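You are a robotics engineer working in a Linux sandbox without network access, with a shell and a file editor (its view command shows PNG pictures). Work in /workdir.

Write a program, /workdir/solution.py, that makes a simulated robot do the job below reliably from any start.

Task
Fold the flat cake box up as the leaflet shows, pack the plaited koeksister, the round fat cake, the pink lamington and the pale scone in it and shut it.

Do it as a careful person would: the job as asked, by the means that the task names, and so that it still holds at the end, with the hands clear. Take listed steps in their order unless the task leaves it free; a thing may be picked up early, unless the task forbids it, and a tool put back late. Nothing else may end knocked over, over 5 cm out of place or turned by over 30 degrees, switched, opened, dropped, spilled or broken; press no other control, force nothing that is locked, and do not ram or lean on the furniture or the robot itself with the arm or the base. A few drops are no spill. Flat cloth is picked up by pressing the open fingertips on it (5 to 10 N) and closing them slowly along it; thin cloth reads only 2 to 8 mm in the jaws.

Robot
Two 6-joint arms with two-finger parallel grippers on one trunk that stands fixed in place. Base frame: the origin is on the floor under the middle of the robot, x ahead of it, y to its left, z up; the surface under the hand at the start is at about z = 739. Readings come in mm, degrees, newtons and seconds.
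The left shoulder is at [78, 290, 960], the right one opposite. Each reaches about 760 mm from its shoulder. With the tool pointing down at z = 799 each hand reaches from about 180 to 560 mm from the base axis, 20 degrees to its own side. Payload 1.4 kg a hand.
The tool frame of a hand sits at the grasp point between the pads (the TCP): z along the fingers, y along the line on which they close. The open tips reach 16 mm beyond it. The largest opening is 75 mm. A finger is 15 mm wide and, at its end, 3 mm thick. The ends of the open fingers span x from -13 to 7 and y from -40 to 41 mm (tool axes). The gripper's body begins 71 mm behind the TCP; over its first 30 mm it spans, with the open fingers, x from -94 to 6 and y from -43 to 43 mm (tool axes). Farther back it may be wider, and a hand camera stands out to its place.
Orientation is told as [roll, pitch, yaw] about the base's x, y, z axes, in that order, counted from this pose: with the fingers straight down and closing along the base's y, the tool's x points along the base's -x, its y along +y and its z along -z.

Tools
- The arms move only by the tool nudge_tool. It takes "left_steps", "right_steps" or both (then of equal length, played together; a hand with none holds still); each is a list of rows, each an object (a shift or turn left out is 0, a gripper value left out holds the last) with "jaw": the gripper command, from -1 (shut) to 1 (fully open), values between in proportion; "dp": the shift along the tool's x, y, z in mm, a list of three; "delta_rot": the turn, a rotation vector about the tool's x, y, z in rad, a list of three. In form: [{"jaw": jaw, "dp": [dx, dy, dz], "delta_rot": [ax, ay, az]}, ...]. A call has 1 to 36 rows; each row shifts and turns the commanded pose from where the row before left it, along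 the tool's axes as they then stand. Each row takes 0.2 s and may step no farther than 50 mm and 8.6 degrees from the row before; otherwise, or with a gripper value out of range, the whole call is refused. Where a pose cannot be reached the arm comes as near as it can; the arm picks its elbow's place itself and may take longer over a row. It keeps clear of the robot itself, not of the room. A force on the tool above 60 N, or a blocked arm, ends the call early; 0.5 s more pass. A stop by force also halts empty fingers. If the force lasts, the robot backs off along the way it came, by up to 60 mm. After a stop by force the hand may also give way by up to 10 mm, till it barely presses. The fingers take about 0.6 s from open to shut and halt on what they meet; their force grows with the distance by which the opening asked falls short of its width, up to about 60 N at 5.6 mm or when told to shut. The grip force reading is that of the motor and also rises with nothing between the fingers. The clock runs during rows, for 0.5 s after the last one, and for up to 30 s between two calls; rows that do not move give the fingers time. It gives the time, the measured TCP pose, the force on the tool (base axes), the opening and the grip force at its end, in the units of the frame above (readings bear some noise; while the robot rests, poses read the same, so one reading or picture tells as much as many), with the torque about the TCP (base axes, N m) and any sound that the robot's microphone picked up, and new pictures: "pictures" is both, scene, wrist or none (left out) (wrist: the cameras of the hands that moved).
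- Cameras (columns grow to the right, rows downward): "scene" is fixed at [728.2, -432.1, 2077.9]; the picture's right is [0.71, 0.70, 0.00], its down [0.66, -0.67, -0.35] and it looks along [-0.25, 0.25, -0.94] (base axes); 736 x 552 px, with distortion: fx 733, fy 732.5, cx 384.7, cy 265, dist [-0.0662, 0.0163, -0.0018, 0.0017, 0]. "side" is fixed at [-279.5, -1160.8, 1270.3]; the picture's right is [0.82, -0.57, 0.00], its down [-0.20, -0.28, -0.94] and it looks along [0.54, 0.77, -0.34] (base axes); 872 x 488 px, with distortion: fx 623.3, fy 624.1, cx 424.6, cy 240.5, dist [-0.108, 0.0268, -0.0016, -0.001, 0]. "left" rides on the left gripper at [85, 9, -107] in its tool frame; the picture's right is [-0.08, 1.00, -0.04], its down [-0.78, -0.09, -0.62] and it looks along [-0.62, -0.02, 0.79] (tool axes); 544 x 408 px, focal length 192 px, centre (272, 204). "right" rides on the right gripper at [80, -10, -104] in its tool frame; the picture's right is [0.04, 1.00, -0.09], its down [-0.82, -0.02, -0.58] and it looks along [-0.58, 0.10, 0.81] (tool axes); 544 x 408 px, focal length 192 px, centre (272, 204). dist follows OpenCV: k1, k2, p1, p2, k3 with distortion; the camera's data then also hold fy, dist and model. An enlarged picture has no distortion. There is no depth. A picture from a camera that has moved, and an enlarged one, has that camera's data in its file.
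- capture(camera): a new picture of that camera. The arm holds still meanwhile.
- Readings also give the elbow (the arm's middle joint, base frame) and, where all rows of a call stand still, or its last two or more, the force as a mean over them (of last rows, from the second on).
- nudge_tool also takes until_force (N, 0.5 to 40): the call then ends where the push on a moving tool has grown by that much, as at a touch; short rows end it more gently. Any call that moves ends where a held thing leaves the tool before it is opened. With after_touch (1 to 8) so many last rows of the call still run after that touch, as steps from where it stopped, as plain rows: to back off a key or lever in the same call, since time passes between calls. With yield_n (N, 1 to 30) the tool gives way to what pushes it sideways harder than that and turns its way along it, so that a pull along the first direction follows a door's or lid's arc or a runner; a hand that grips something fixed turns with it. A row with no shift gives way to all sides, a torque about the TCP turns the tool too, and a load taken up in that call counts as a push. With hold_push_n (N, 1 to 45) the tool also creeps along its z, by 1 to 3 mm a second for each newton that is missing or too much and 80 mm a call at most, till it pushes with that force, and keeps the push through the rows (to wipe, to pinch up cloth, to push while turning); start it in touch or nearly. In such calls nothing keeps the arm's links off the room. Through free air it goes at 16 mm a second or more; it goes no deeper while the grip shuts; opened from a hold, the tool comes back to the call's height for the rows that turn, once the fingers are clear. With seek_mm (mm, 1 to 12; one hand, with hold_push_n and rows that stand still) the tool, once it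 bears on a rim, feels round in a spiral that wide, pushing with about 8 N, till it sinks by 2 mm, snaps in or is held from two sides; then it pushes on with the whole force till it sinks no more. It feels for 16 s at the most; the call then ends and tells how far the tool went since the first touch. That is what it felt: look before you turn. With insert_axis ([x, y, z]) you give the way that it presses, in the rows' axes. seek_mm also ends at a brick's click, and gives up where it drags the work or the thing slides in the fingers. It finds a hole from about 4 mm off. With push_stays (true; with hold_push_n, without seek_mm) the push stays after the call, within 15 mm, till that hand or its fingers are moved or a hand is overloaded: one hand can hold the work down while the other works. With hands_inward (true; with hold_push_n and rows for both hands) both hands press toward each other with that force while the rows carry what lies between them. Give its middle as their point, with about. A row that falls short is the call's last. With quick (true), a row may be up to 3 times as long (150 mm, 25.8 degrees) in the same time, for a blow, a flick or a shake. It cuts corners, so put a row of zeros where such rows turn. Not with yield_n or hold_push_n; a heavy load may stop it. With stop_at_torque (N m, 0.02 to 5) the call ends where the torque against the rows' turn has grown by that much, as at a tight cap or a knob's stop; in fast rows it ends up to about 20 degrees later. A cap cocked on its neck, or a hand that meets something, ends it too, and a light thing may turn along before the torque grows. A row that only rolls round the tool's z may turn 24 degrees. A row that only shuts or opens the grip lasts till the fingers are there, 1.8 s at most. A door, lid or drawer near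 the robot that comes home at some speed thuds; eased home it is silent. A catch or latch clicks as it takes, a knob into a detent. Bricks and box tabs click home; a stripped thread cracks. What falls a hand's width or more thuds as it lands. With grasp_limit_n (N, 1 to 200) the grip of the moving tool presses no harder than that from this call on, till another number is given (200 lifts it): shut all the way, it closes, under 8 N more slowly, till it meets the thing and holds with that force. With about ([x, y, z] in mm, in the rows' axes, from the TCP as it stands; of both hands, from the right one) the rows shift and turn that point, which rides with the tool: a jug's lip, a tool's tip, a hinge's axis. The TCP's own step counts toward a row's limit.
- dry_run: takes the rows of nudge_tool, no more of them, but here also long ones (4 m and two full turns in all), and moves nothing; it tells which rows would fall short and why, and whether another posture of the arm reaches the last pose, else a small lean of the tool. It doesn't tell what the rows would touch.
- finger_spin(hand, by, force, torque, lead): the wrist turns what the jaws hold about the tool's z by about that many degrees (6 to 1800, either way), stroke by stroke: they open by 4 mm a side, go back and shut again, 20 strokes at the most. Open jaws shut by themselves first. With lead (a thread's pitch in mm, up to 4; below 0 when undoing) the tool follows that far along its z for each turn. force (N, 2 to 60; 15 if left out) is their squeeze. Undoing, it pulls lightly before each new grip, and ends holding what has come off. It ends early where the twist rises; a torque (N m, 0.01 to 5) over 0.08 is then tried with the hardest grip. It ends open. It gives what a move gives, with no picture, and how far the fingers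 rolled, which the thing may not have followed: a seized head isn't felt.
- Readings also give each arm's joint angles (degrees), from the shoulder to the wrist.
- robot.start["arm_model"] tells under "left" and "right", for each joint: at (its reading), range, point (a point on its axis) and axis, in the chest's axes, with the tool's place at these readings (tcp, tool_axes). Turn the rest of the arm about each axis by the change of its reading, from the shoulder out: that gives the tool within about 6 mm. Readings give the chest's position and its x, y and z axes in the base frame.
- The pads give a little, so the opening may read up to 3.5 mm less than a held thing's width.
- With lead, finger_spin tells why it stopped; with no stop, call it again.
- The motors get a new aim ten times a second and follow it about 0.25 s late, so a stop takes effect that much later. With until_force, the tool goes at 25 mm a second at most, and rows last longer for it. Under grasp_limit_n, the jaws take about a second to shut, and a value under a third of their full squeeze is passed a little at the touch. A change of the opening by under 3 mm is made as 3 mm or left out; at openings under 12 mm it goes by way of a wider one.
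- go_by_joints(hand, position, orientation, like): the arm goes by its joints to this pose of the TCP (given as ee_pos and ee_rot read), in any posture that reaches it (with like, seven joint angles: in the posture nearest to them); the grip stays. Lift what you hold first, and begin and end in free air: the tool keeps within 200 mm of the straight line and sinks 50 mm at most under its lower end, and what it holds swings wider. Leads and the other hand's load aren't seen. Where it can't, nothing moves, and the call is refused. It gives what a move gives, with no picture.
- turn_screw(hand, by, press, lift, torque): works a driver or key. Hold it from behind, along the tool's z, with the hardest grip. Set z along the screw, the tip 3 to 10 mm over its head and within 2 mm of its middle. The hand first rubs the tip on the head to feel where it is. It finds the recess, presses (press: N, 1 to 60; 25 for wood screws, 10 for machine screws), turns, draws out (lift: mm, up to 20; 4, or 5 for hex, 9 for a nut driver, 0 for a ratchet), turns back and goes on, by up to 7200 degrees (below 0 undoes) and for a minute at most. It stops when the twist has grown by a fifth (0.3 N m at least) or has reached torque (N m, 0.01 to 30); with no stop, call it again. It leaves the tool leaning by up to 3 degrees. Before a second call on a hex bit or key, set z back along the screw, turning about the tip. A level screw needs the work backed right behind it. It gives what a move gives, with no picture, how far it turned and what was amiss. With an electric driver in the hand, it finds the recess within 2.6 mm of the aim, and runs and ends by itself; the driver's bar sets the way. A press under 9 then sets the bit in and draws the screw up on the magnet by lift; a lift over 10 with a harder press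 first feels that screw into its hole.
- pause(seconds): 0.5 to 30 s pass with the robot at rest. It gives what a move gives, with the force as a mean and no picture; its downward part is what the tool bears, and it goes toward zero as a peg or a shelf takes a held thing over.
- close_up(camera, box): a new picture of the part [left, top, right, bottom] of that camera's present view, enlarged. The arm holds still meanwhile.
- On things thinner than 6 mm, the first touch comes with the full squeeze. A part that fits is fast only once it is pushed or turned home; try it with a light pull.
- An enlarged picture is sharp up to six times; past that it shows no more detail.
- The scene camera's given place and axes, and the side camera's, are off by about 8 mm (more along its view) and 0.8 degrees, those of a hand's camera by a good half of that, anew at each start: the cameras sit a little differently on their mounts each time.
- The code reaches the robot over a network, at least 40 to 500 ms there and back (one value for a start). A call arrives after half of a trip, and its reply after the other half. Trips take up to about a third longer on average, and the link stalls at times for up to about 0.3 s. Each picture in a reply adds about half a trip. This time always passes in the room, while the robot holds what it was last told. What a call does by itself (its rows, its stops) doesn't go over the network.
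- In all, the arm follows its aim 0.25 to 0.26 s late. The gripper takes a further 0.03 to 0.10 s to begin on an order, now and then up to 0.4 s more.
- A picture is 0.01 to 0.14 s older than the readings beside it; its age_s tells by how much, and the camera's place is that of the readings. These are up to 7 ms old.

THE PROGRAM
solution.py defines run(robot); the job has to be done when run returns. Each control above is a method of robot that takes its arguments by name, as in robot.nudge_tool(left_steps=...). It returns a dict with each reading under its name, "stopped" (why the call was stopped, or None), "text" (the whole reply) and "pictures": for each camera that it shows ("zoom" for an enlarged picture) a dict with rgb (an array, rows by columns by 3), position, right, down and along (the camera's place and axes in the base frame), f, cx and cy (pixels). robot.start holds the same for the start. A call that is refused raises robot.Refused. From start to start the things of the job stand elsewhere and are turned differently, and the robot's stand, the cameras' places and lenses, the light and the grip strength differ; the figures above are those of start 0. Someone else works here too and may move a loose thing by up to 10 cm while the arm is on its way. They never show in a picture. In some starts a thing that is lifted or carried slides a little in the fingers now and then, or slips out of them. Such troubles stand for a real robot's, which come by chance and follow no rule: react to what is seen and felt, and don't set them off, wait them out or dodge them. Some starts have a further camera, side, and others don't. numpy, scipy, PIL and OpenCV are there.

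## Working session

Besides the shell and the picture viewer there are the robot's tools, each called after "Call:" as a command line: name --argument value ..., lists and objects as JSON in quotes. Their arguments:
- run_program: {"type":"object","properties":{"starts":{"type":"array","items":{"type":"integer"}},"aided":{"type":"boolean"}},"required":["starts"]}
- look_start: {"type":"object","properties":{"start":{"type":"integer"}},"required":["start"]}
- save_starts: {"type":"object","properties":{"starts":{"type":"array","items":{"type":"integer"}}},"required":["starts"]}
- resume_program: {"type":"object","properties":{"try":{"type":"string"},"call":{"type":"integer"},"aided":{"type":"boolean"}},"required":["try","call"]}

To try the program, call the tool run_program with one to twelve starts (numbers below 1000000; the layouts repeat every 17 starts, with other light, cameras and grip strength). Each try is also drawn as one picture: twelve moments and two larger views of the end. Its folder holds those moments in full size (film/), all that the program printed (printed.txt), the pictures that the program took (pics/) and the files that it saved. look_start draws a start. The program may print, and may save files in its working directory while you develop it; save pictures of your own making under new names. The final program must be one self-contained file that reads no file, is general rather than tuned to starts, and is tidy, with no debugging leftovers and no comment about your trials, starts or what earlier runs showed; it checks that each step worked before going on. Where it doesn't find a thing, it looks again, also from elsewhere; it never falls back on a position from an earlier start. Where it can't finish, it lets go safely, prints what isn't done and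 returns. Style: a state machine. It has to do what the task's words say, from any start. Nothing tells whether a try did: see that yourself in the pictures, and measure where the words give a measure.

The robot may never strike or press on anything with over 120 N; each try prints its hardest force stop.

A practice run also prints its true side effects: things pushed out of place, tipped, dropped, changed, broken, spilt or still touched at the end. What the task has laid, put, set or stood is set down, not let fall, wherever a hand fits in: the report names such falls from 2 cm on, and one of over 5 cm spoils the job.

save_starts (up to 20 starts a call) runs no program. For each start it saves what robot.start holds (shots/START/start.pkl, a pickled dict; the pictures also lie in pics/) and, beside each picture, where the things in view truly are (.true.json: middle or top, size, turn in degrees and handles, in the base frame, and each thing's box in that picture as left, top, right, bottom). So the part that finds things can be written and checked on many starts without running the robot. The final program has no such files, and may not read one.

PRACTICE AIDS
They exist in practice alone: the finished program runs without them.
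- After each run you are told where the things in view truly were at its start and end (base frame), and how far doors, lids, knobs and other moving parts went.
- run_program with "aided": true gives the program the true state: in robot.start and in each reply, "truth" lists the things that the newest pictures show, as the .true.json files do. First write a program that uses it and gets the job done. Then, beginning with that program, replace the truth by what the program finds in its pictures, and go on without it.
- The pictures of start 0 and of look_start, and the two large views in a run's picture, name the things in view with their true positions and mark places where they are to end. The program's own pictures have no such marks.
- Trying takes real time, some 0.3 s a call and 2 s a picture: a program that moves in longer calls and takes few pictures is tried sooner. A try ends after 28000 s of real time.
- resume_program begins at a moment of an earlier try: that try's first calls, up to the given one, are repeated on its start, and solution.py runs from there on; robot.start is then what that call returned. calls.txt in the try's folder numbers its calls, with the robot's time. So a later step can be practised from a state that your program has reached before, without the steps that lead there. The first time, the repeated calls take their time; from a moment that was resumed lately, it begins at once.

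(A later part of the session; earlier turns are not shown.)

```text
truly, parts that move: flat cake box right front ear turns from 90 (shut) to 0 (open) degrees: -0 at the start, -78.7 to 156.9 on the way, 89.6 at the end; flat cake box inner wall turns from 90 (shut) to 0 (open) degrees: -0 at the start, -0 to 130.1 on the way, 90.3 at the end; flat cake box wall top turns from 90 (shut) to 0 (open) degrees: -0 at the start, -0.3 to 90.4 on the way, 88.9 at the end; flat cake box front wall turns from 90 (shut) to 0 (open) degrees: -0 at the start, -2.6 to 91.6 on the way, 89.4 at the end; flat cake box right side turns from 90 (shut) to 0 (open) degrees: 0 at the start, 0 to 162.7 on the way, 89.4 at the end; flat cake box left front ear turns from 90 (shut) to 0 (open) degrees: -0 at the start, -78.9 to 155 on the way, 89.6 at the end; flat cake box right back ear turns from 90 (shut) to 0 (open) degrees: 0 at the start, -78.8 to 157.2 on the way, 89.5 at the end; flat cake box left side turns from 90 (shut) to 0 (open) degrees: 0 at the start, 0 to 162.7 on the way, 91.5 at the end
Trouble in folding the lid's wings: the right hand can't get at the near wing
The box is folded, packed and shut.

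start 239: the program ran to its end; ended at 1681 s after 663 calls; force stops 0; side effects: none; picture: runs/087_start239/film.png
truly, at the start (base frame, mm): flat cake box middle [426.0, -342.0, 749.0], turned -172.0 degrees; plaited koeksister middle [651.0, 99.0, 761.0], turned -180.0 degrees; flat cake box inside top [427.0, -344.0, 751.0], turned -172.0 degrees; round fat cake middle [747.0, -108.0, 766.0], turned -147.0 degrees; pink lamington middle [719.0, -52.0, 766.0], turned -142.0 degrees; pale scone middle [674.0, 20.0, 766.0], turned 75.0 degrees; flat cake box right front ear middle [301.0, -251.0, 749.0], turned to -0.0 degrees (shut 90.0, open 0.0); flat cake box front wall middle [412.0, -236.0, 749.0], turned to -0.0 degrees (shut 90.0, open 0.0); flat cake box wall top middle [408.0, -207.0, 749.0], turned to -0.0 degrees (shut 90.0, open 0.0); flat cake box right side middle [315.0, -358.0, 749.0], turned to 0.0 degrees (shut 90.0, open 0.0); flat cake box inner wall middle [404.0, -179.0, 749.0], turned to -0.0 degrees (shut 90.0, open 0.0); flat cake box left front ear middle [523.0, -220.0, 749.0], turned to -0.0 degrees (shut 90.0, open 0.0); flat cake box left side middle [538.0, -327.0, 749.0], turned to 0.0 degrees (shut 90.0, open 0.0); flat cake box right back ear middle [330.0, -463.0, 749.0], turned to 0.0 degrees (shut 90.0, open 0.0); flat cake box back wall middle [441.0, -448.0, 749.0], turned to -0.0 degrees (shut 90.0, open 0.0); flat cake box left back ear middle [552.0, -433.0, 749.0], turned to 0.0 degrees (shut 90.0, open 0.0)
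truly, at the end (base frame, mm): flat cake box middle [399.0, -124.0, 749.0], turned -180.0 degrees; plaited koeksister middle [371.0, -106.0, 760.0], turned 135.0 degrees; flat cake box inside top [399.0, -125.0, 751.0], turned -180.0 degrees; round fat cake middle [434.0, -163.0, 765.0], turned 176.0 degrees; pink lamington middle [436.0, -100.0, 765.0], turned -180.0 degrees; pale scone middle [364.0, -164.0, 765.0], turned 64.0 degrees; flat cake box right back ear middle [342.0, -203.0, 774.0], turned to 89.5 degrees (shut 90.0, open 0.0); flat cake box back wall middle [399.0, -206.0, 775.0], turned to 87.6 degrees (shut 90.0, open 0.0); flat cake box right lid wing middle [319.0, -128.0, 780.0], turned to 97.0 degrees (shut 90.0, open 0.0); flat cake box right side middle [313.0, -124.0, 775.0], turned to 90.7 degrees (shut 90.0, open 0.0); flat cake box lid middle [399.0, -131.0, 799.0], turned to 92.9 degrees (shut 90.0, open 0.0); flat cake box left back ear middle [457.0, -202.0, 774.0], turned to 89.5 degrees (shut 90.0, open 0.0); flat cake box left lid wing middle [478.0, -127.0, 780.0], turned to 99.2 degrees (shut 90.0, open 0.0); flat cake box right front ear middle [341.0, -46.0, 774.0], turned to 89.6 degrees (shut 90.0, open 0.0); flat cake box wall top middle [398.0, -45.0, 800.0], turned to 86.9 degrees (shut 90.0, open 0.0); flat cake box left side middle [485.0, -123.0, 775.0], turned to 90.7 degrees (shut 90.0, open 0.0)
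truly, parts that move: flat cake box right front ear turns from 90 (shut) to 0 (open) degrees: -0 at the start, -76.9 to 157.2 on the way, 89.6 at the end; flat cake box front wall turns from 90 (shut) to 0 (open) degrees: -0 at the start, -2.8 to 90.6 on the way, 89.4 at the end; flat cake box wall top turns from 90 (shut) to 0 (open) degrees: -0 at the start, -0.6 to 87.9 on the way, 86.9 at the end; flat cake box right side turns from 90 (shut) to 0 (open) degrees: 0 at the start, 0 to 160.4 on the way, 90.7 at the end; flat cake box inner wall turns from 90 (shut) to 0 (open) degrees: -0 at the start, -0 to 137.3 on the way, 92.2 at the end; flat cake box left front ear turns from 90 (shut) to 0 (open) degrees: -0 at the start, -72.7 to 147.9 on the way, 89.6 at the end; flat cake box left side turns from 90 (shut) to 0 (open) degrees: 0 at the start, 0 to 159.3 on the way, 90.7 at the end; flat cake box right back ear turns from 90 (shut) to 0 (open) degrees: 0 at the start, -76.9 to 157.3 on the way, 89.5 at the end
Trouble in folding the lid's wings: stopped in row 36 (right hand): the arm was blocked (hand on something outside); the commanded pose is now the measured one
Trouble in folding the lid's wings: the right hand can't get at the near wing
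The box is folded, packed and shut.

start 240: the program ran to its end; ended at 1736 s after 693 calls; force stops 0; side effects: none; picture: runs/087_start240/film.png
truly, at the start (base frame, mm): flat cake box middle [440.0, -336.0, 746.0], turned -160.0 degrees; plaited koeksister middle [653.0, 31.0, 758.0], turned -113.0 degrees; flat cake box inside top [441.0, -338.0, 748.0], turned -160.0 degrees; round fat cake middle [463.0, 109.0, 762.0], turned -59.0 degrees; pink lamington middle [546.0, 112.0, 761.0], turned 124.0 degrees; pale scone middle [577.0, 49.0, 762.0], turned 4.0 degrees; flat cake box right front ear middle [298.0, -274.0, 746.0], turned to -0.0 degrees (shut 90.0, open 0.0); flat cake box wall top middle [393.0, -209.0, 746.0], turned to -0.0 degrees (shut 90.0, open 0.0); flat cake box front wall middle [403.0, -236.0, 746.0], turned to -0.0 degrees (shut 90.0, open 0.0); flat cake box inner wall middle [383.0, -182.0, 746.0], turned to -0.0 degrees (shut 90.0, open 0.0); flat cake box right side middle [335.0, -375.0, 746.0], turned to 0.0 degrees (shut 90.0, open 0.0); flat cake box left front ear middle [508.0, -197.0, 746.0], turned to -0.0 degrees (shut 90.0, open 0.0); flat cake box left side middle [545.0, -298.0, 746.0], turned to 0.0 degrees (shut 90.0, open 0.0); flat cake box right back ear middle [372.0, -475.0, 746.0], turned to 0.0 degrees (shut 90.0, open 0.0); flat cake box back wall middle [477.0, -437.0, 746.0], turned to -0.0 degrees (shut 90.0, open 0.0); flat cake box left back ear middle [582.0, -398.0, 746.0], turned to 0.0 degrees (shut 90.0, open 0.0)
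truly, at the end (base frame, mm): flat cake box middle [408.0, -119.0, 746.0], turned -178.0 degrees; plaited koeksister middle [376.0, -98.0, 757.0], turned 137.0 degrees; flat cake box inside top [408.0, -120.0, 748.0], turned -178.0 degrees; round fat cake middle [373.0, -159.0, 761.0], turned -69.0 degrees; pink lamington middle [442.0, -94.0, 760.0], turned 1.0 degrees; pale scone middle [443.0, -158.0, 761.0], turned -1.0 degrees; flat cake box right back ear middle [353.0, -199.0, 771.0], turned to 89.5 degrees (shut 90.0, open 0.0); flat cake box right lid wing middle [329.0, -125.0, 776.0], turned to 97.4 degrees (shut 90.0, open 0.0); flat cake box right side middle [322.0, -121.0, 772.0], turned to 90.2 degrees (shut 90.0, open 0.0); flat cake box back wall middle [411.0, -201.0, 772.0], turned to 87.6 degrees (shut 90.0, open 0.0); flat cake box lid middle [409.0, -126.0, 795.0], turned to 93.8 degrees (shut 90.0, open 0.0); flat cake box right front ear middle [349.0, -42.0, 771.0], turned to 89.6 degrees (shut 90.0, open 0.0); flat cake box wall top middle [406.0, -40.0, 798.0], turned to 78.6 degrees (shut 90.0, open 0.0); flat cake box left back ear middle [469.0, -195.0, 772.0], turned to 89.5 degrees (shut 90.0, open 0.0); flat cake box lid flap middle [406.0, -48.0, 772.0], turned to 86.0 degrees (shut 90.0, open 0.0); flat cake box inner wall middle [406.0, -44.0, 773.0], turned to 100.5 degrees (shut 90.0, open 0.0)
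truly, parts that move: flat cake box right front ear turns from 90 (shut) to 0 (open) degrees: -0 at the start, -77.5 to 157.4 on the way, 89.6 at the end; flat cake box wall top turns from 90 (shut) to 0 (open) degrees: -0 at the start, -0.5 to 80.4 on the way, 78.6 at the end; flat cake box front wall turns from 90 (shut) to 0 (open) degrees: -0 at the start, -0.9 to 90.6 on the way, 89.6 at the end; flat cake box inner wall turns from 90 (shut) to 0 (open) degrees: -0 at the start, -0 to 135.7 on the way, 100.5 at the end; flat cake box right side turns from 90 (shut) to 0 (open) degrees: 0 at the start, 0 to 162.3 on the way, 90.2 at the end; flat cake box left front ear turns from 90 (shut) to 0 (open) degrees: -0 at the start, -43.8 to 157.2 on the way, 89.6 at the end; flat cake box left side turns from 90 (shut) to 0 (open) degrees: 0 at the start, 0 to 152.9 on the way, 89.8 at the end; flat cake box right back ear turns from 90 (shut) to 0 (open) degrees: 0 at the start, -77.9 to 157.3 on the way, 89.5 at the end
The box is folded, packed and shut.

start 241: the program ran to its end; ended at 1855 s after 785 calls; force stops 0; side effects: none; picture: runs/087_start241/film.png
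truly, at the start (base frame, mm): flat cake box middle [473.0, -204.0, 741.0], turned 153.0 degrees; plaited koeksister middle [720.0, 63.0, 753.0], turned -69.0 degrees; flat cake box inside top [473.0, -206.0, 742.0], turned 153.0 degrees; round fat cake middle [653.0, 80.0, 757.0], turned 106.0 degrees; pink lamington middle [593.0, 143.0, 758.0], turned -46.0 degrees; pale scone middle [519.0, 159.0, 756.0], turned -23.0 degrees; flat cake box right side middle [373.0, -154.0, 741.0], turned to 0.0 degrees (shut 90.0, open 0.0); flat cake box right back ear middle [325.0, -249.0, 741.0], turned to 0.0 degrees (shut 90.0, open 0.0); flat cake box right front ear middle [422.0, -58.0, 741.0], turned to -0.0 degrees (shut 90.0, open 0.0); flat cake box back wall middle [425.0, -300.0, 741.0], turned to -0.0 degrees (shut 90.0, open 0.0); flat cake box right lid wing middle [287.0, -348.0, 741.0], turned to 0.0 degrees (shut 90.0, open 0.0); flat cake box front wall middle [522.0, -108.0, 741.0], turned to -0.0 degrees (shut 90.0, open 0.0); flat cake box wall top middle [534.0, -83.0, 741.0], turned to -0.0 degrees (shut 90.0, open 0.0); flat cake box inner wall middle [547.0, -57.0, 741.0], turned to -0.0 degrees (shut 90.0, open 0.0); flat cake box lid middle [379.0, -391.0, 741.0], turned to 0.0 degrees (shut 90.0, open 0.0); flat cake box left side middle [574.0, -255.0, 741.0], turned to -0.0 degrees (shut 90.0, open 0.0)
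truly, at the end (base frame, mm): flat cake box middle [420.0, -117.0, 741.0], turned 176.0 degrees; plaited koeksister middle [395.0, -96.0, 752.0], turned -49.0 degrees; flat cake box inside top [420.0, -119.0, 742.0], turned 176.0 degrees; round fat cake middle [382.0, -152.0, 756.0], turned 49.0 degrees; pink lamington middle [457.0, -94.0, 756.0], turned -94.0 degrees; pale scone middle [456.0, -157.0, 755.0], turned 3.0 degrees; flat cake box right back ear middle [357.0, -192.0, 767.0], turned to 89.4 degrees (shut 90.0, open 0.0); flat cake box right lid wing middle [340.0, -115.0, 773.0], turned to 96.3 degrees (shut 90.0, open 0.0); flat cake box right side middle [334.0, -111.0, 766.0], turned to 89.2 degrees (shut 90.0, open 0.0); flat cake box back wall middle [415.0, -200.0, 766.0], turned to 87.5 degrees (shut 90.0, open 0.0); flat cake box lid middle [420.0, -124.0, 793.0], turned to 91.6 degrees (shut 90.0, open 0.0); flat cake box right front ear middle [368.0, -35.0, 767.0], turned to 89.6 degrees (shut 90.0, open 0.0); flat cake box left back ear middle [473.0, -199.0, 767.0], turned to 89.4 degrees (shut 90.0, open 0.0); flat cake box wall top middle [425.0, -39.0, 792.0], turned to 88.3 degrees (shut 90.0, open 0.0); flat cake box lid flap middle [425.0, -47.0, 773.0], turned to 88.0 degrees (shut 90.0, open 0.0); flat cake box inner wall middle [425.0, -43.0, 767.0], turned to 90.9 degrees (shut 90.0, open 0.0)
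truly, parts that move: flat cake box right side turns from 90 (shut) to 0 (open) degrees: 0 at the start, 0 to 162 on the way, 89.2 at the end; flat cake box right back ear turns from 90 (shut) to 0 (open) degrees: 0 at the start, -78.8 to 158.1 on the way, 89.4 at the end; flat cake box right front ear turns from 90 (shut) to 0 (open) degrees: -0 at the start, -78.9 to 157.9 on the way, 89.6 at the end; flat cake box back wall turns from 90 (shut) to 0 (open) degrees: -0 at the start, -1 to 90.5 on the way, 87.5 at the end; flat cake box right lid wing turns from 90 (shut) to 0 (open) degrees: 0 at the start, 0 to 164.1 on the way, 96.3 at the end; flat cake box front wall turns from 90 (shut) to 0 (open) degrees: -0 at the start, -3.4 to 91.3 on the way, 89.4 at the end; flat cake box wall top turns from 90 (shut) to 0 (open) degrees: -0 at the start, -0.6 to 89.8 on the way, 88.3 at the end; flat cake box inner wall turns from 90 (shut) to 0 (open) degrees: -0 at the start, -0 to 128.7 on the way, 90.9 at the end
Trouble in locking the front wall: something holds the left hand back
Trouble in locking the front wall: something holds the left hand back
Trouble in locking the front wall: something holds the left hand back
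The box is folded, packed and shut.

start 242: the program ran to its end; ended at 1755 s after 652 calls; force stops 0; side effects: none; picture: runs/087_start242/film.png
truly, at the start (base frame, mm): flat cake box middle [428.0, -132.0, 735.0], turned -179.0 degrees; plaited koeksister middle [394.0, 350.0, 748.0], turned -134.0 degrees; flat cake box inside top [428.0, -134.0, 737.0], turned -179.0 degrees; round fat cake middle [446.0, 316.0, 752.0], turned 173.0 degrees; pink lamington middle [529.0, 281.0, 751.0], turned 37.0 degrees; pale scone middle [607.0, 281.0, 752.0], turned 91.0 degrees; flat cake box right front ear middle [314.0, -28.0, 735.0], turned to -0.0 degrees (shut 90.0, open 0.0); flat cake box right side middle [316.0, -135.0, 735.0], turned to 0.0 degrees (shut 90.0, open 0.0); flat cake box wall top middle [425.0, 4.0, 735.0], turned to -0.0 degrees (shut 90.0, open 0.0); flat cake box front wall middle [425.0, -25.0, 735.0], turned to -0.0 degrees (shut 90.0, open 0.0); flat cake box inner wall middle [424.0, 32.0, 735.0], turned to -0.0 degrees (shut 90.0, open 0.0); enamel cake tray middle [509.0, 306.0, 740.0], turned -106.0 degrees; flat cake box right back ear middle [319.0, -242.0, 735.0], turned to 0.0 degrees (shut 90.0, open 0.0); flat cake box left front ear middle [537.0, -22.0, 735.0], turned to -0.0 degrees (shut 90.0, open 0.0); flat cake box back wall middle [431.0, -239.0, 735.0], turned to -0.0 degrees (shut 90.0, open 0.0); flat cake box left side middle [540.0, -129.0, 735.0], turned to 0.0 degrees (shut 90.0, open 0.0)
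truly, at the end (base frame, mm): flat cake box middle [408.0, -122.0, 735.0], turned -178.0 degrees; plaited koeksister middle [379.0, -102.0, 747.0], turned 137.0 degrees; flat cake box inside top [408.0, -124.0, 737.0], turned -178.0 degrees; round fat cake middle [376.0, -161.0, 751.0], turned 132.0 degrees; pink lamington middle [446.0, -95.0, 750.0], turned 2.0 degrees; pale scone middle [444.0, -157.0, 751.0], turned 64.0 degrees; flat cake box right back ear middle [352.0, -202.0, 761.0], turned to 89.4 degrees (shut 90.0, open 0.0); flat cake box back wall middle [410.0, -205.0, 761.0], turned to 87.6 degrees (shut 90.0, open 0.0); flat cake box right lid wing middle [329.0, -129.0, 766.0], turned to 98.5 degrees (shut 90.0, open 0.0); flat cake box right side middle [321.0, -125.0, 761.0], turned to 89.6 degrees (shut 90.0, open 0.0); flat cake box lid middle [408.0, -129.0, 785.0], turned to 93.1 degrees (shut 90.0, open 0.0); flat cake box left back ear middle [468.0, -199.0, 761.0], turned to 89.5 degrees (shut 90.0, open 0.0); flat cake box right front ear middle [348.0, -46.0, 761.0], turned to 89.6 degrees (shut 90.0, open 0.0); flat cake box wall top middle [405.0, -44.0, 786.0], turned to 91.5 degrees (shut 90.0, open 0.0); flat cake box front wall middle [405.0, -41.0, 761.0], turned to 89.4 degrees (shut 90.0, open 0.0); flat cake box left lid wing middle [486.0, -124.0, 766.0], turned to 99.5 degrees (shut 90.0, open 0.0)
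truly, parts that move: flat cake box right front ear turns from 90 (shut) to 0 (open) degrees: -0 at the start, -78.5 to 157 on the way, 89.6 at the end; flat cake box right side turns from 90 (shut) to 0 (open) degrees: 0 at the start, 0 to 160.9 on the way, 89.6 at the end; flat cake box wall top turns from 90 (shut) to 0 (open) degrees: -0 at the start, -0.5 to 92.4 on the way, 91.5 at the end; flat cake box front wall turns from 90 (shut) to 0 (open) degrees: -0 at the start, -0.9 to 90.6 on the way, 89.4 at the end; flat cake box inner wall turns from 90 (shut) to 0 (open) degrees: -0 at the start, -0.2 to 134 on the way, 87.7 at the end; flat cake box right back ear turns from 90 (shut) to 0 (open) degrees: 0 at the start, -78.4 to 157.7 on the way, 89.4 at the end; flat cake box left front ear turns from 90 (shut) to 0 (open) degrees: -0 at the start, -77.3 to 157.7 on the way, 89.6 at the end; flat cake box back wall turns from 90 (shut) to 0 (open) degrees: -0 at the start, -1.1 to 90.6 on the way, 87.6 at the end
The box is folded, packed and shut.

start 243: the program ran to its end; ended at 1514 s after 658 calls; force stops 0; side effects: none; picture: runs/087_start243/film.png
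truly, at the start (base frame, mm): flat cake box middle [360.0, -262.0, 742.0], turned 174.0 degrees; plaited koeksister middle [382.0, 193.0, 755.0], turned -163.0 degrees; flat cake box inside top [360.0, -264.0, 744.0], turned 174.0 degrees; round fat cake middle [399.0, 135.0, 759.0], turned 60.0 degrees; pink lamington middle [387.0, 46.0, 758.0], turned 20.0 degrees; pale scone middle [406.0, -16.0, 758.0], turned 128.0 degrees; flat cake box front wall middle [372.0, -155.0, 742.0], turned to -0.0 degrees (shut 90.0, open 0.0); flat cake box right side middle [249.0, -249.0, 742.0], turned to 0.0 degrees (shut 90.0, open 0.0); flat cake box right front ear middle [261.0, -142.0, 742.0], turned to -0.0 degrees (shut 90.0, open 0.0); flat cake box wall top middle [376.0, -127.0, 742.0], turned to -0.0 degrees (shut 90.0, open 0.0); flat cake box inner wall middle [379.0, -98.0, 742.0], turned to -0.0 degrees (shut 90.0, open 0.0); enamel cake tray middle [408.0, 85.0, 747.0], turned -174.0 degrees; flat cake box back wall middle [348.0, -368.0, 742.0], turned to -0.0 degrees (shut 90.0, open 0.0); flat cake box left side middle [472.0, -274.0, 742.0], turned to 0.0 degrees (shut 90.0, open 0.0); flat cake box right back ear middle [237.0, -355.0, 742.0], turned to 0.0 degrees (shut 90.0, open 0.0); flat cake box left front ear middle [484.0, -168.0, 742.0], turned to -0.0 degrees (shut 90.0, open 0.0)
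truly, at the end (base frame, mm): flat cake box middle [391.0, -191.0, 742.0], turned 178.0 degrees; plaited koeksister middle [362.0, -168.0, 754.0], turned 133.0 degrees; flat cake box inside top [390.0, -193.0, 744.0], turned 178.0 degrees; round fat cake middle [423.0, -227.0, 758.0], turned 82.0 degrees; pink lamington middle [431.0, -169.0, 757.0], turned -2.0 degrees; pale scone middle [351.0, -225.0, 757.0], turned -172.0 degrees; flat cake box right lid wing middle [312.0, -192.0, 772.0], turned to 99.1 degrees (shut 90.0, open 0.0); flat cake box right side middle [304.0, -188.0, 768.0], turned to 89.5 degrees (shut 90.0, open 0.0); flat cake box lid middle [390.0, -198.0, 792.0], turned to 93.6 degrees (shut 90.0, open 0.0); flat cake box right back ear middle [329.0, -267.0, 768.0], turned to 89.8 degrees (shut 90.0, open 0.0); flat cake box wall top middle [394.0, -113.0, 793.0], turned to 90.6 degrees (shut 90.0, open 0.0); flat cake box back wall middle [387.0, -274.0, 768.0], turned to 87.7 degrees (shut 90.0, open 0.0); flat cake box lid flap middle [393.0, -121.0, 769.0], turned to 86.1 degrees (shut 90.0, open 0.0); flat cake box inner wall middle [394.0, -117.0, 768.0], turned to 88.6 degrees (shut 90.0, open 0.0); flat cake box front wall middle [394.0, -109.0, 768.0], turned to 89.4 degrees (shut 90.0, open 0.0); flat cake box left back ear middle [445.0, -272.0, 768.0], turned to 89.6 degrees (shut 90.0, open 0.0)
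truly, parts that move: flat cake box front wall turns from 90 (shut) to 0 (open) degrees: -0 at the start, -3.5 to 92.9 on the way, 89.4 at the end; flat cake box right side turns from 90 (shut) to 0 (open) degrees: 0 at the start, 0 to 160.4 on the way, 89.5 at the end; flat cake box right front ear turns from 90 (shut) to 0 (open) degrees: -0 at the start, -76.9 to 157.4 on the way, 89.6 at the end; flat cake box wall top turns from 90 (shut) to 0 (open) degrees: -0 at the start, -0.4 to 91.8 on the way, 90.6 at the end; flat cake box inner wall turns from 90 (shut) to 0 (open) degrees: -0 at the start, -0 to 128.3 on the way, 88.6 at the end; flat cake box back wall turns from 90 (shut) to 0 (open) degrees: -0 at the start, -1 to 90.6 on the way, 87.7 at the end; flat cake box left side turns from 90 (shut) to 0 (open) degrees: 0 at the start, 0 to 159.6 on the way, 89.5 at the end; flat cake box right back ear turns from 90 (shut) to 0 (open) degrees: 0 at the start, -76.9 to 157.9 on the way, 89.8 at the end
Trouble in locking the front wall: something holds the left hand back
The box is folded, packed and shut.

start 244: the program ran to its end; ended at 1788 s after 714 calls; force stops 0; side effects: none; picture: runs/087_start244/film.png
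truly, at the start (base frame, mm): flat cake box middle [411.0, -185.0, 751.0], turned 176.0 degrees; plaited koeksister middle [770.0, 264.0, 763.0], turned -70.0 degrees; flat cake box inside top [411.0, -186.0, 752.0], turned 176.0 degrees; round fat cake middle [636.0, 118.0, 767.0], turned -33.0 degrees; pink lamington middle [656.0, 190.0, 766.0], turned -139.0 degrees; pale scone middle [703.0, 241.0, 766.0], turned 69.0 degrees; flat cake box right side middle [299.0, -176.0, 751.0], turned to -0.0 degrees (shut 90.0, open 0.0); flat cake box right front ear middle [307.0, -69.0, 751.0], turned to -0.0 degrees (shut 90.0, open 0.0); flat cake box front wall middle [419.0, -78.0, 751.0], turned to -0.0 degrees (shut 90.0, open 0.0); flat cake box right back ear middle [291.0, -283.0, 751.0], turned to 0.0 degrees (shut 90.0, open 0.0); flat cake box wall top middle [421.0, -49.0, 751.0], turned to -0.0 degrees (shut 90.0, open 0.0); flat cake box inner wall middle [423.0, -20.0, 751.0], turned to -0.0 degrees (shut 90.0, open 0.0); flat cake box back wall middle [403.0, -291.0, 751.0], turned to -0.0 degrees (shut 90.0, open 0.0); flat cake box left side middle [523.0, -193.0, 751.0], turned to 0.0 degrees (shut 90.0, open 0.0); flat cake box left front ear middle [531.0, -86.0, 751.0], turned to -0.0 degrees (shut 90.0, open 0.0); flat cake box right lid wing middle [294.0, -389.0, 751.0], turned to 0.0 degrees (shut 90.0, open 0.0)
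truly, at the end (base frame, mm): flat cake box middle [410.0, -145.0, 751.0], turned 176.0 degrees; plaited koeksister middle [384.0, -122.0, 762.0], turned -49.0 degrees; flat cake box inside top [410.0, -146.0, 752.0], turned 176.0 degrees; round fat cake middle [445.0, -186.0, 766.0], turned -70.0 degrees; pink lamington middle [452.0, -127.0, 765.0], turned 87.0 degrees; pale scone middle [375.0, -181.0, 765.0], turned 61.0 degrees; flat cake box right back ear middle [346.0, -218.0, 777.0], turned to 89.5 degrees (shut 90.0, open 0.0); flat cake box right lid wing middle [331.0, -142.0, 781.0], turned to 98.2 degrees (shut 90.0, open 0.0); flat cake box right side middle [323.0, -138.0, 777.0], turned to 89.4 degrees (shut 90.0, open 0.0); flat cake box lid middle [409.0, -152.0, 801.0], turned to 93.3 degrees (shut 90.0, open 0.0); flat cake box back wall middle [404.0, -227.0, 777.0], turned to 87.7 degrees (shut 90.0, open 0.0); flat cake box right front ear middle [359.0, -62.0, 777.0], turned to 89.6 degrees (shut 90.0, open 0.0); flat cake box wall top middle [416.0, -66.0, 803.0], turned to 80.2 degrees (shut 90.0, open 0.0); flat cake box left back ear middle [461.0, -226.0, 776.0], turned to 91.3 degrees (shut 90.0, open 0.0); flat cake box lid flap middle [415.0, -75.0, 778.0], turned to 86.5 degrees (shut 90.0, open 0.0); flat cake box inner wall middle [416.0, -70.0, 778.0], turned to 98.9 degrees (shut 90.0, open 0.0)
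truly, parts that move: flat cake box right side turns from 90 (shut) to 0 (open) degrees: -0 at the start, -0 to 159.7 on the way, 89.4 at the end; flat cake box right front ear turns from 90 (shut) to 0 (open) degrees: -0 at the start, -74 to 157.4 on the way, 89.6 at the end; flat cake box front wall turns from 90 (shut) to 0 (open) degrees: -0 at the start, -3.3 to 91.6 on the way, 89.5 at the end; flat cake box right back ear turns from 90 (shut) to 0 (open) degrees: 0 at the start, -73.9 to 157 on the way, 89.5 at the end; flat cake box wall top turns from 90 (shut) to 0 (open) degrees: -0 at the start, -0.2 to 83.1 on the way, 80.2 at the end; flat cake box inner wall turns from 90 (shut) to 0 (open) degrees: -0 at the start, -0 to 128.6 on the way, 98.9 at the end; flat cake box back wall turns from 90 (shut) to 0 (open) degrees: -0 at the start, -2.6 to 90.6 on the way, 87.7 at the end; flat cake box left side turns from 90 (shut) to 0 (open) degrees: 0 at the start, 0 to 159.8 on the way, 91.1 at the end
The box is folded, packed and shut.

start 245: the program ran to its end; ended at 1649 s after 676 calls; force stops 0; side effects: none; picture: runs/087_start245/film.png
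truly, at the start (base frame, mm): flat cake box middle [411.0, -175.0, 743.0], turned -171.0 degrees; plaited koeksister middle [565.0, 146.0, 755.0], turned 133.0 degrees; flat cake box inside top [411.0, -177.0, 744.0], turned -171.0 degrees; round fat cake middle [622.0, 191.0, 759.0], turned 60.0 degrees; pink lamington middle [650.0, 273.0, 759.0], turned 62.0 degrees; pale scone middle [704.0, 330.0, 759.0], turned 31.0 degrees; flat cake box right front ear middle [283.0, -87.0, 743.0], turned to -0.0 degrees (shut 90.0, open 0.0); flat cake box wall top middle [389.0, -41.0, 743.0], turned to -0.0 degrees (shut 90.0, open 0.0); flat cake box inner wall middle [385.0, -13.0, 743.0], turned to 0.0 degrees (shut 90.0, open 0.0); flat cake box front wall middle [394.0, -70.0, 743.0], turned to -0.0 degrees (shut 90.0, open 0.0); flat cake box right side middle [300.0, -193.0, 743.0], turned to 0.0 degrees (shut 90.0, open 0.0); flat cake box left front ear middle [504.0, -51.0, 743.0], turned to -0.0 degrees (shut 90.0, open 0.0); flat cake box right back ear middle [318.0, -299.0, 743.0], turned to 0.0 degrees (shut 90.0, open 0.0); flat cake box left side middle [522.0, -157.0, 743.0], turned to 0.0 degrees (shut 90.0, open 0.0); flat cake box back wall middle [428.0, -281.0, 743.0], turned to -0.0 degrees (shut 90.0, open 0.0); enamel cake tray middle [631.0, 239.0, 747.0], turned -40.0 degrees
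truly, at the end (base frame, mm): flat cake box middle [409.0, -132.0, 743.0], turned 180.0 degrees; plaited koeksister middle [381.0, -112.0, 754.0], turned 135.0 degrees; flat cake box inside top [409.0, -134.0, 744.0], turned 180.0 degrees; round fat cake middle [443.0, -172.0, 758.0], turned 40.0 degrees; pink lamington middle [445.0, -108.0, 758.0], turned -1.0 degrees; pale scone middle [372.0, -172.0, 758.0], turned -49.0 degrees; flat cake box right back ear middle [350.0, -210.0, 769.0], turned to 89.5 degrees (shut 90.0, open 0.0); flat cake box back wall middle [409.0, -215.0, 769.0], turned to 87.7 degrees (shut 90.0, open 0.0); flat cake box right lid wing middle [330.0, -136.0, 771.0], turned to 99.1 degrees (shut 90.0, open 0.0); flat cake box right side middle [322.0, -132.0, 769.0], turned to 89.6 degrees (shut 90.0, open 0.0); flat cake box lid middle [409.0, -139.0, 791.0], turned to 94.5 degrees (shut 90.0, open 0.0); flat cake box left back ear middle [466.0, -211.0, 768.0], turned to 89.5 degrees (shut 90.0, open 0.0); flat cake box left lid wing middle [488.0, -137.0, 771.0], turned to 97.2 degrees (shut 90.0, open 0.0); flat cake box right front ear middle [352.0, -53.0, 769.0], turned to 89.6 degrees (shut 90.0, open 0.0); flat cake box wall top middle [409.0, -53.0, 794.0], turned to 84.4 degrees (shut 90.0, open 0.0); flat cake box left side middle [495.0, -132.0, 769.0], turned to 90.4 degrees (shut 90.0, open 0.0)
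truly, parts that move: flat cake box right front ear turns from 90 (shut) to 0 (open) degrees: -0 at the start, -76.2 to 157.3 on the way, 89.6 at the end; flat cake box wall top turns from 90 (shut) to 0 (open) degrees: -0 at the start, -2 to 85.1 on the way, 84.4 at the end; flat cake box inner wall turns from 90 (shut) to 0 (open) degrees: 0 at the start, 0 to 135.5 on the way, 94.8 at the end; flat cake box front wall turns from 90 (shut) to 0 (open) degrees: -0 at the start, -3 to 90.6 on the way, 89.5 at the end; flat cake box right side turns from 90 (shut) to 0 (open) degrees: 0 at the start, 0 to 160.2 on the way, 89.6 at the end; flat cake box left front ear turns from 90 (shut) to 0 (open) degrees: -0 at the start, -72.9 to 155.9 on the way, 89.6 at the end; flat cake box right back ear turns from 90 (shut) to 0 (open) degrees: 0 at the start, -76.1 to 157.7 on the way, 89.5 at the end; flat cake box left side turns from 90 (shut) to 0 (open) degrees: 0 at the start, 0 to 159.3 on the way, 90.4 at the end
The box is folded, packed and shut.
```

```bash
cd /workdir; ls runs | tail -12; python3 /tmp/g3.py 087 | tail -60
```

```text
086_start234
086_start235
087_start236
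087_start237
087_start238
087_start239
087_start240
087_start241
087_start242
087_start243
087_start244
087_start245
round fat cake 0:+2 0:+3 0:+3 0:+3 0:+3 0:+3 0:+5 6:-1 6:-2 6:-2
pale scone 0:+1 0:+2 0:+2 0:+2[LOST 087:236 call[2] ['1'] dy3] 0:+3 0:+3 2:+3 6:+0 6:-1 6:-1 6:-3
pink lamington 0:+2 0:+2 0:+3 0:+4 6:+2 6:+2 6:+2 6:-3 6:-4[LOST 087:237 call[2] ['1'] dy2] 6:-5
plaited koeksister 0:+0 0:-0 0:-0 0:-1 0:-1 0:-2 0:-3 0:-3 6:-3 6:-4
```

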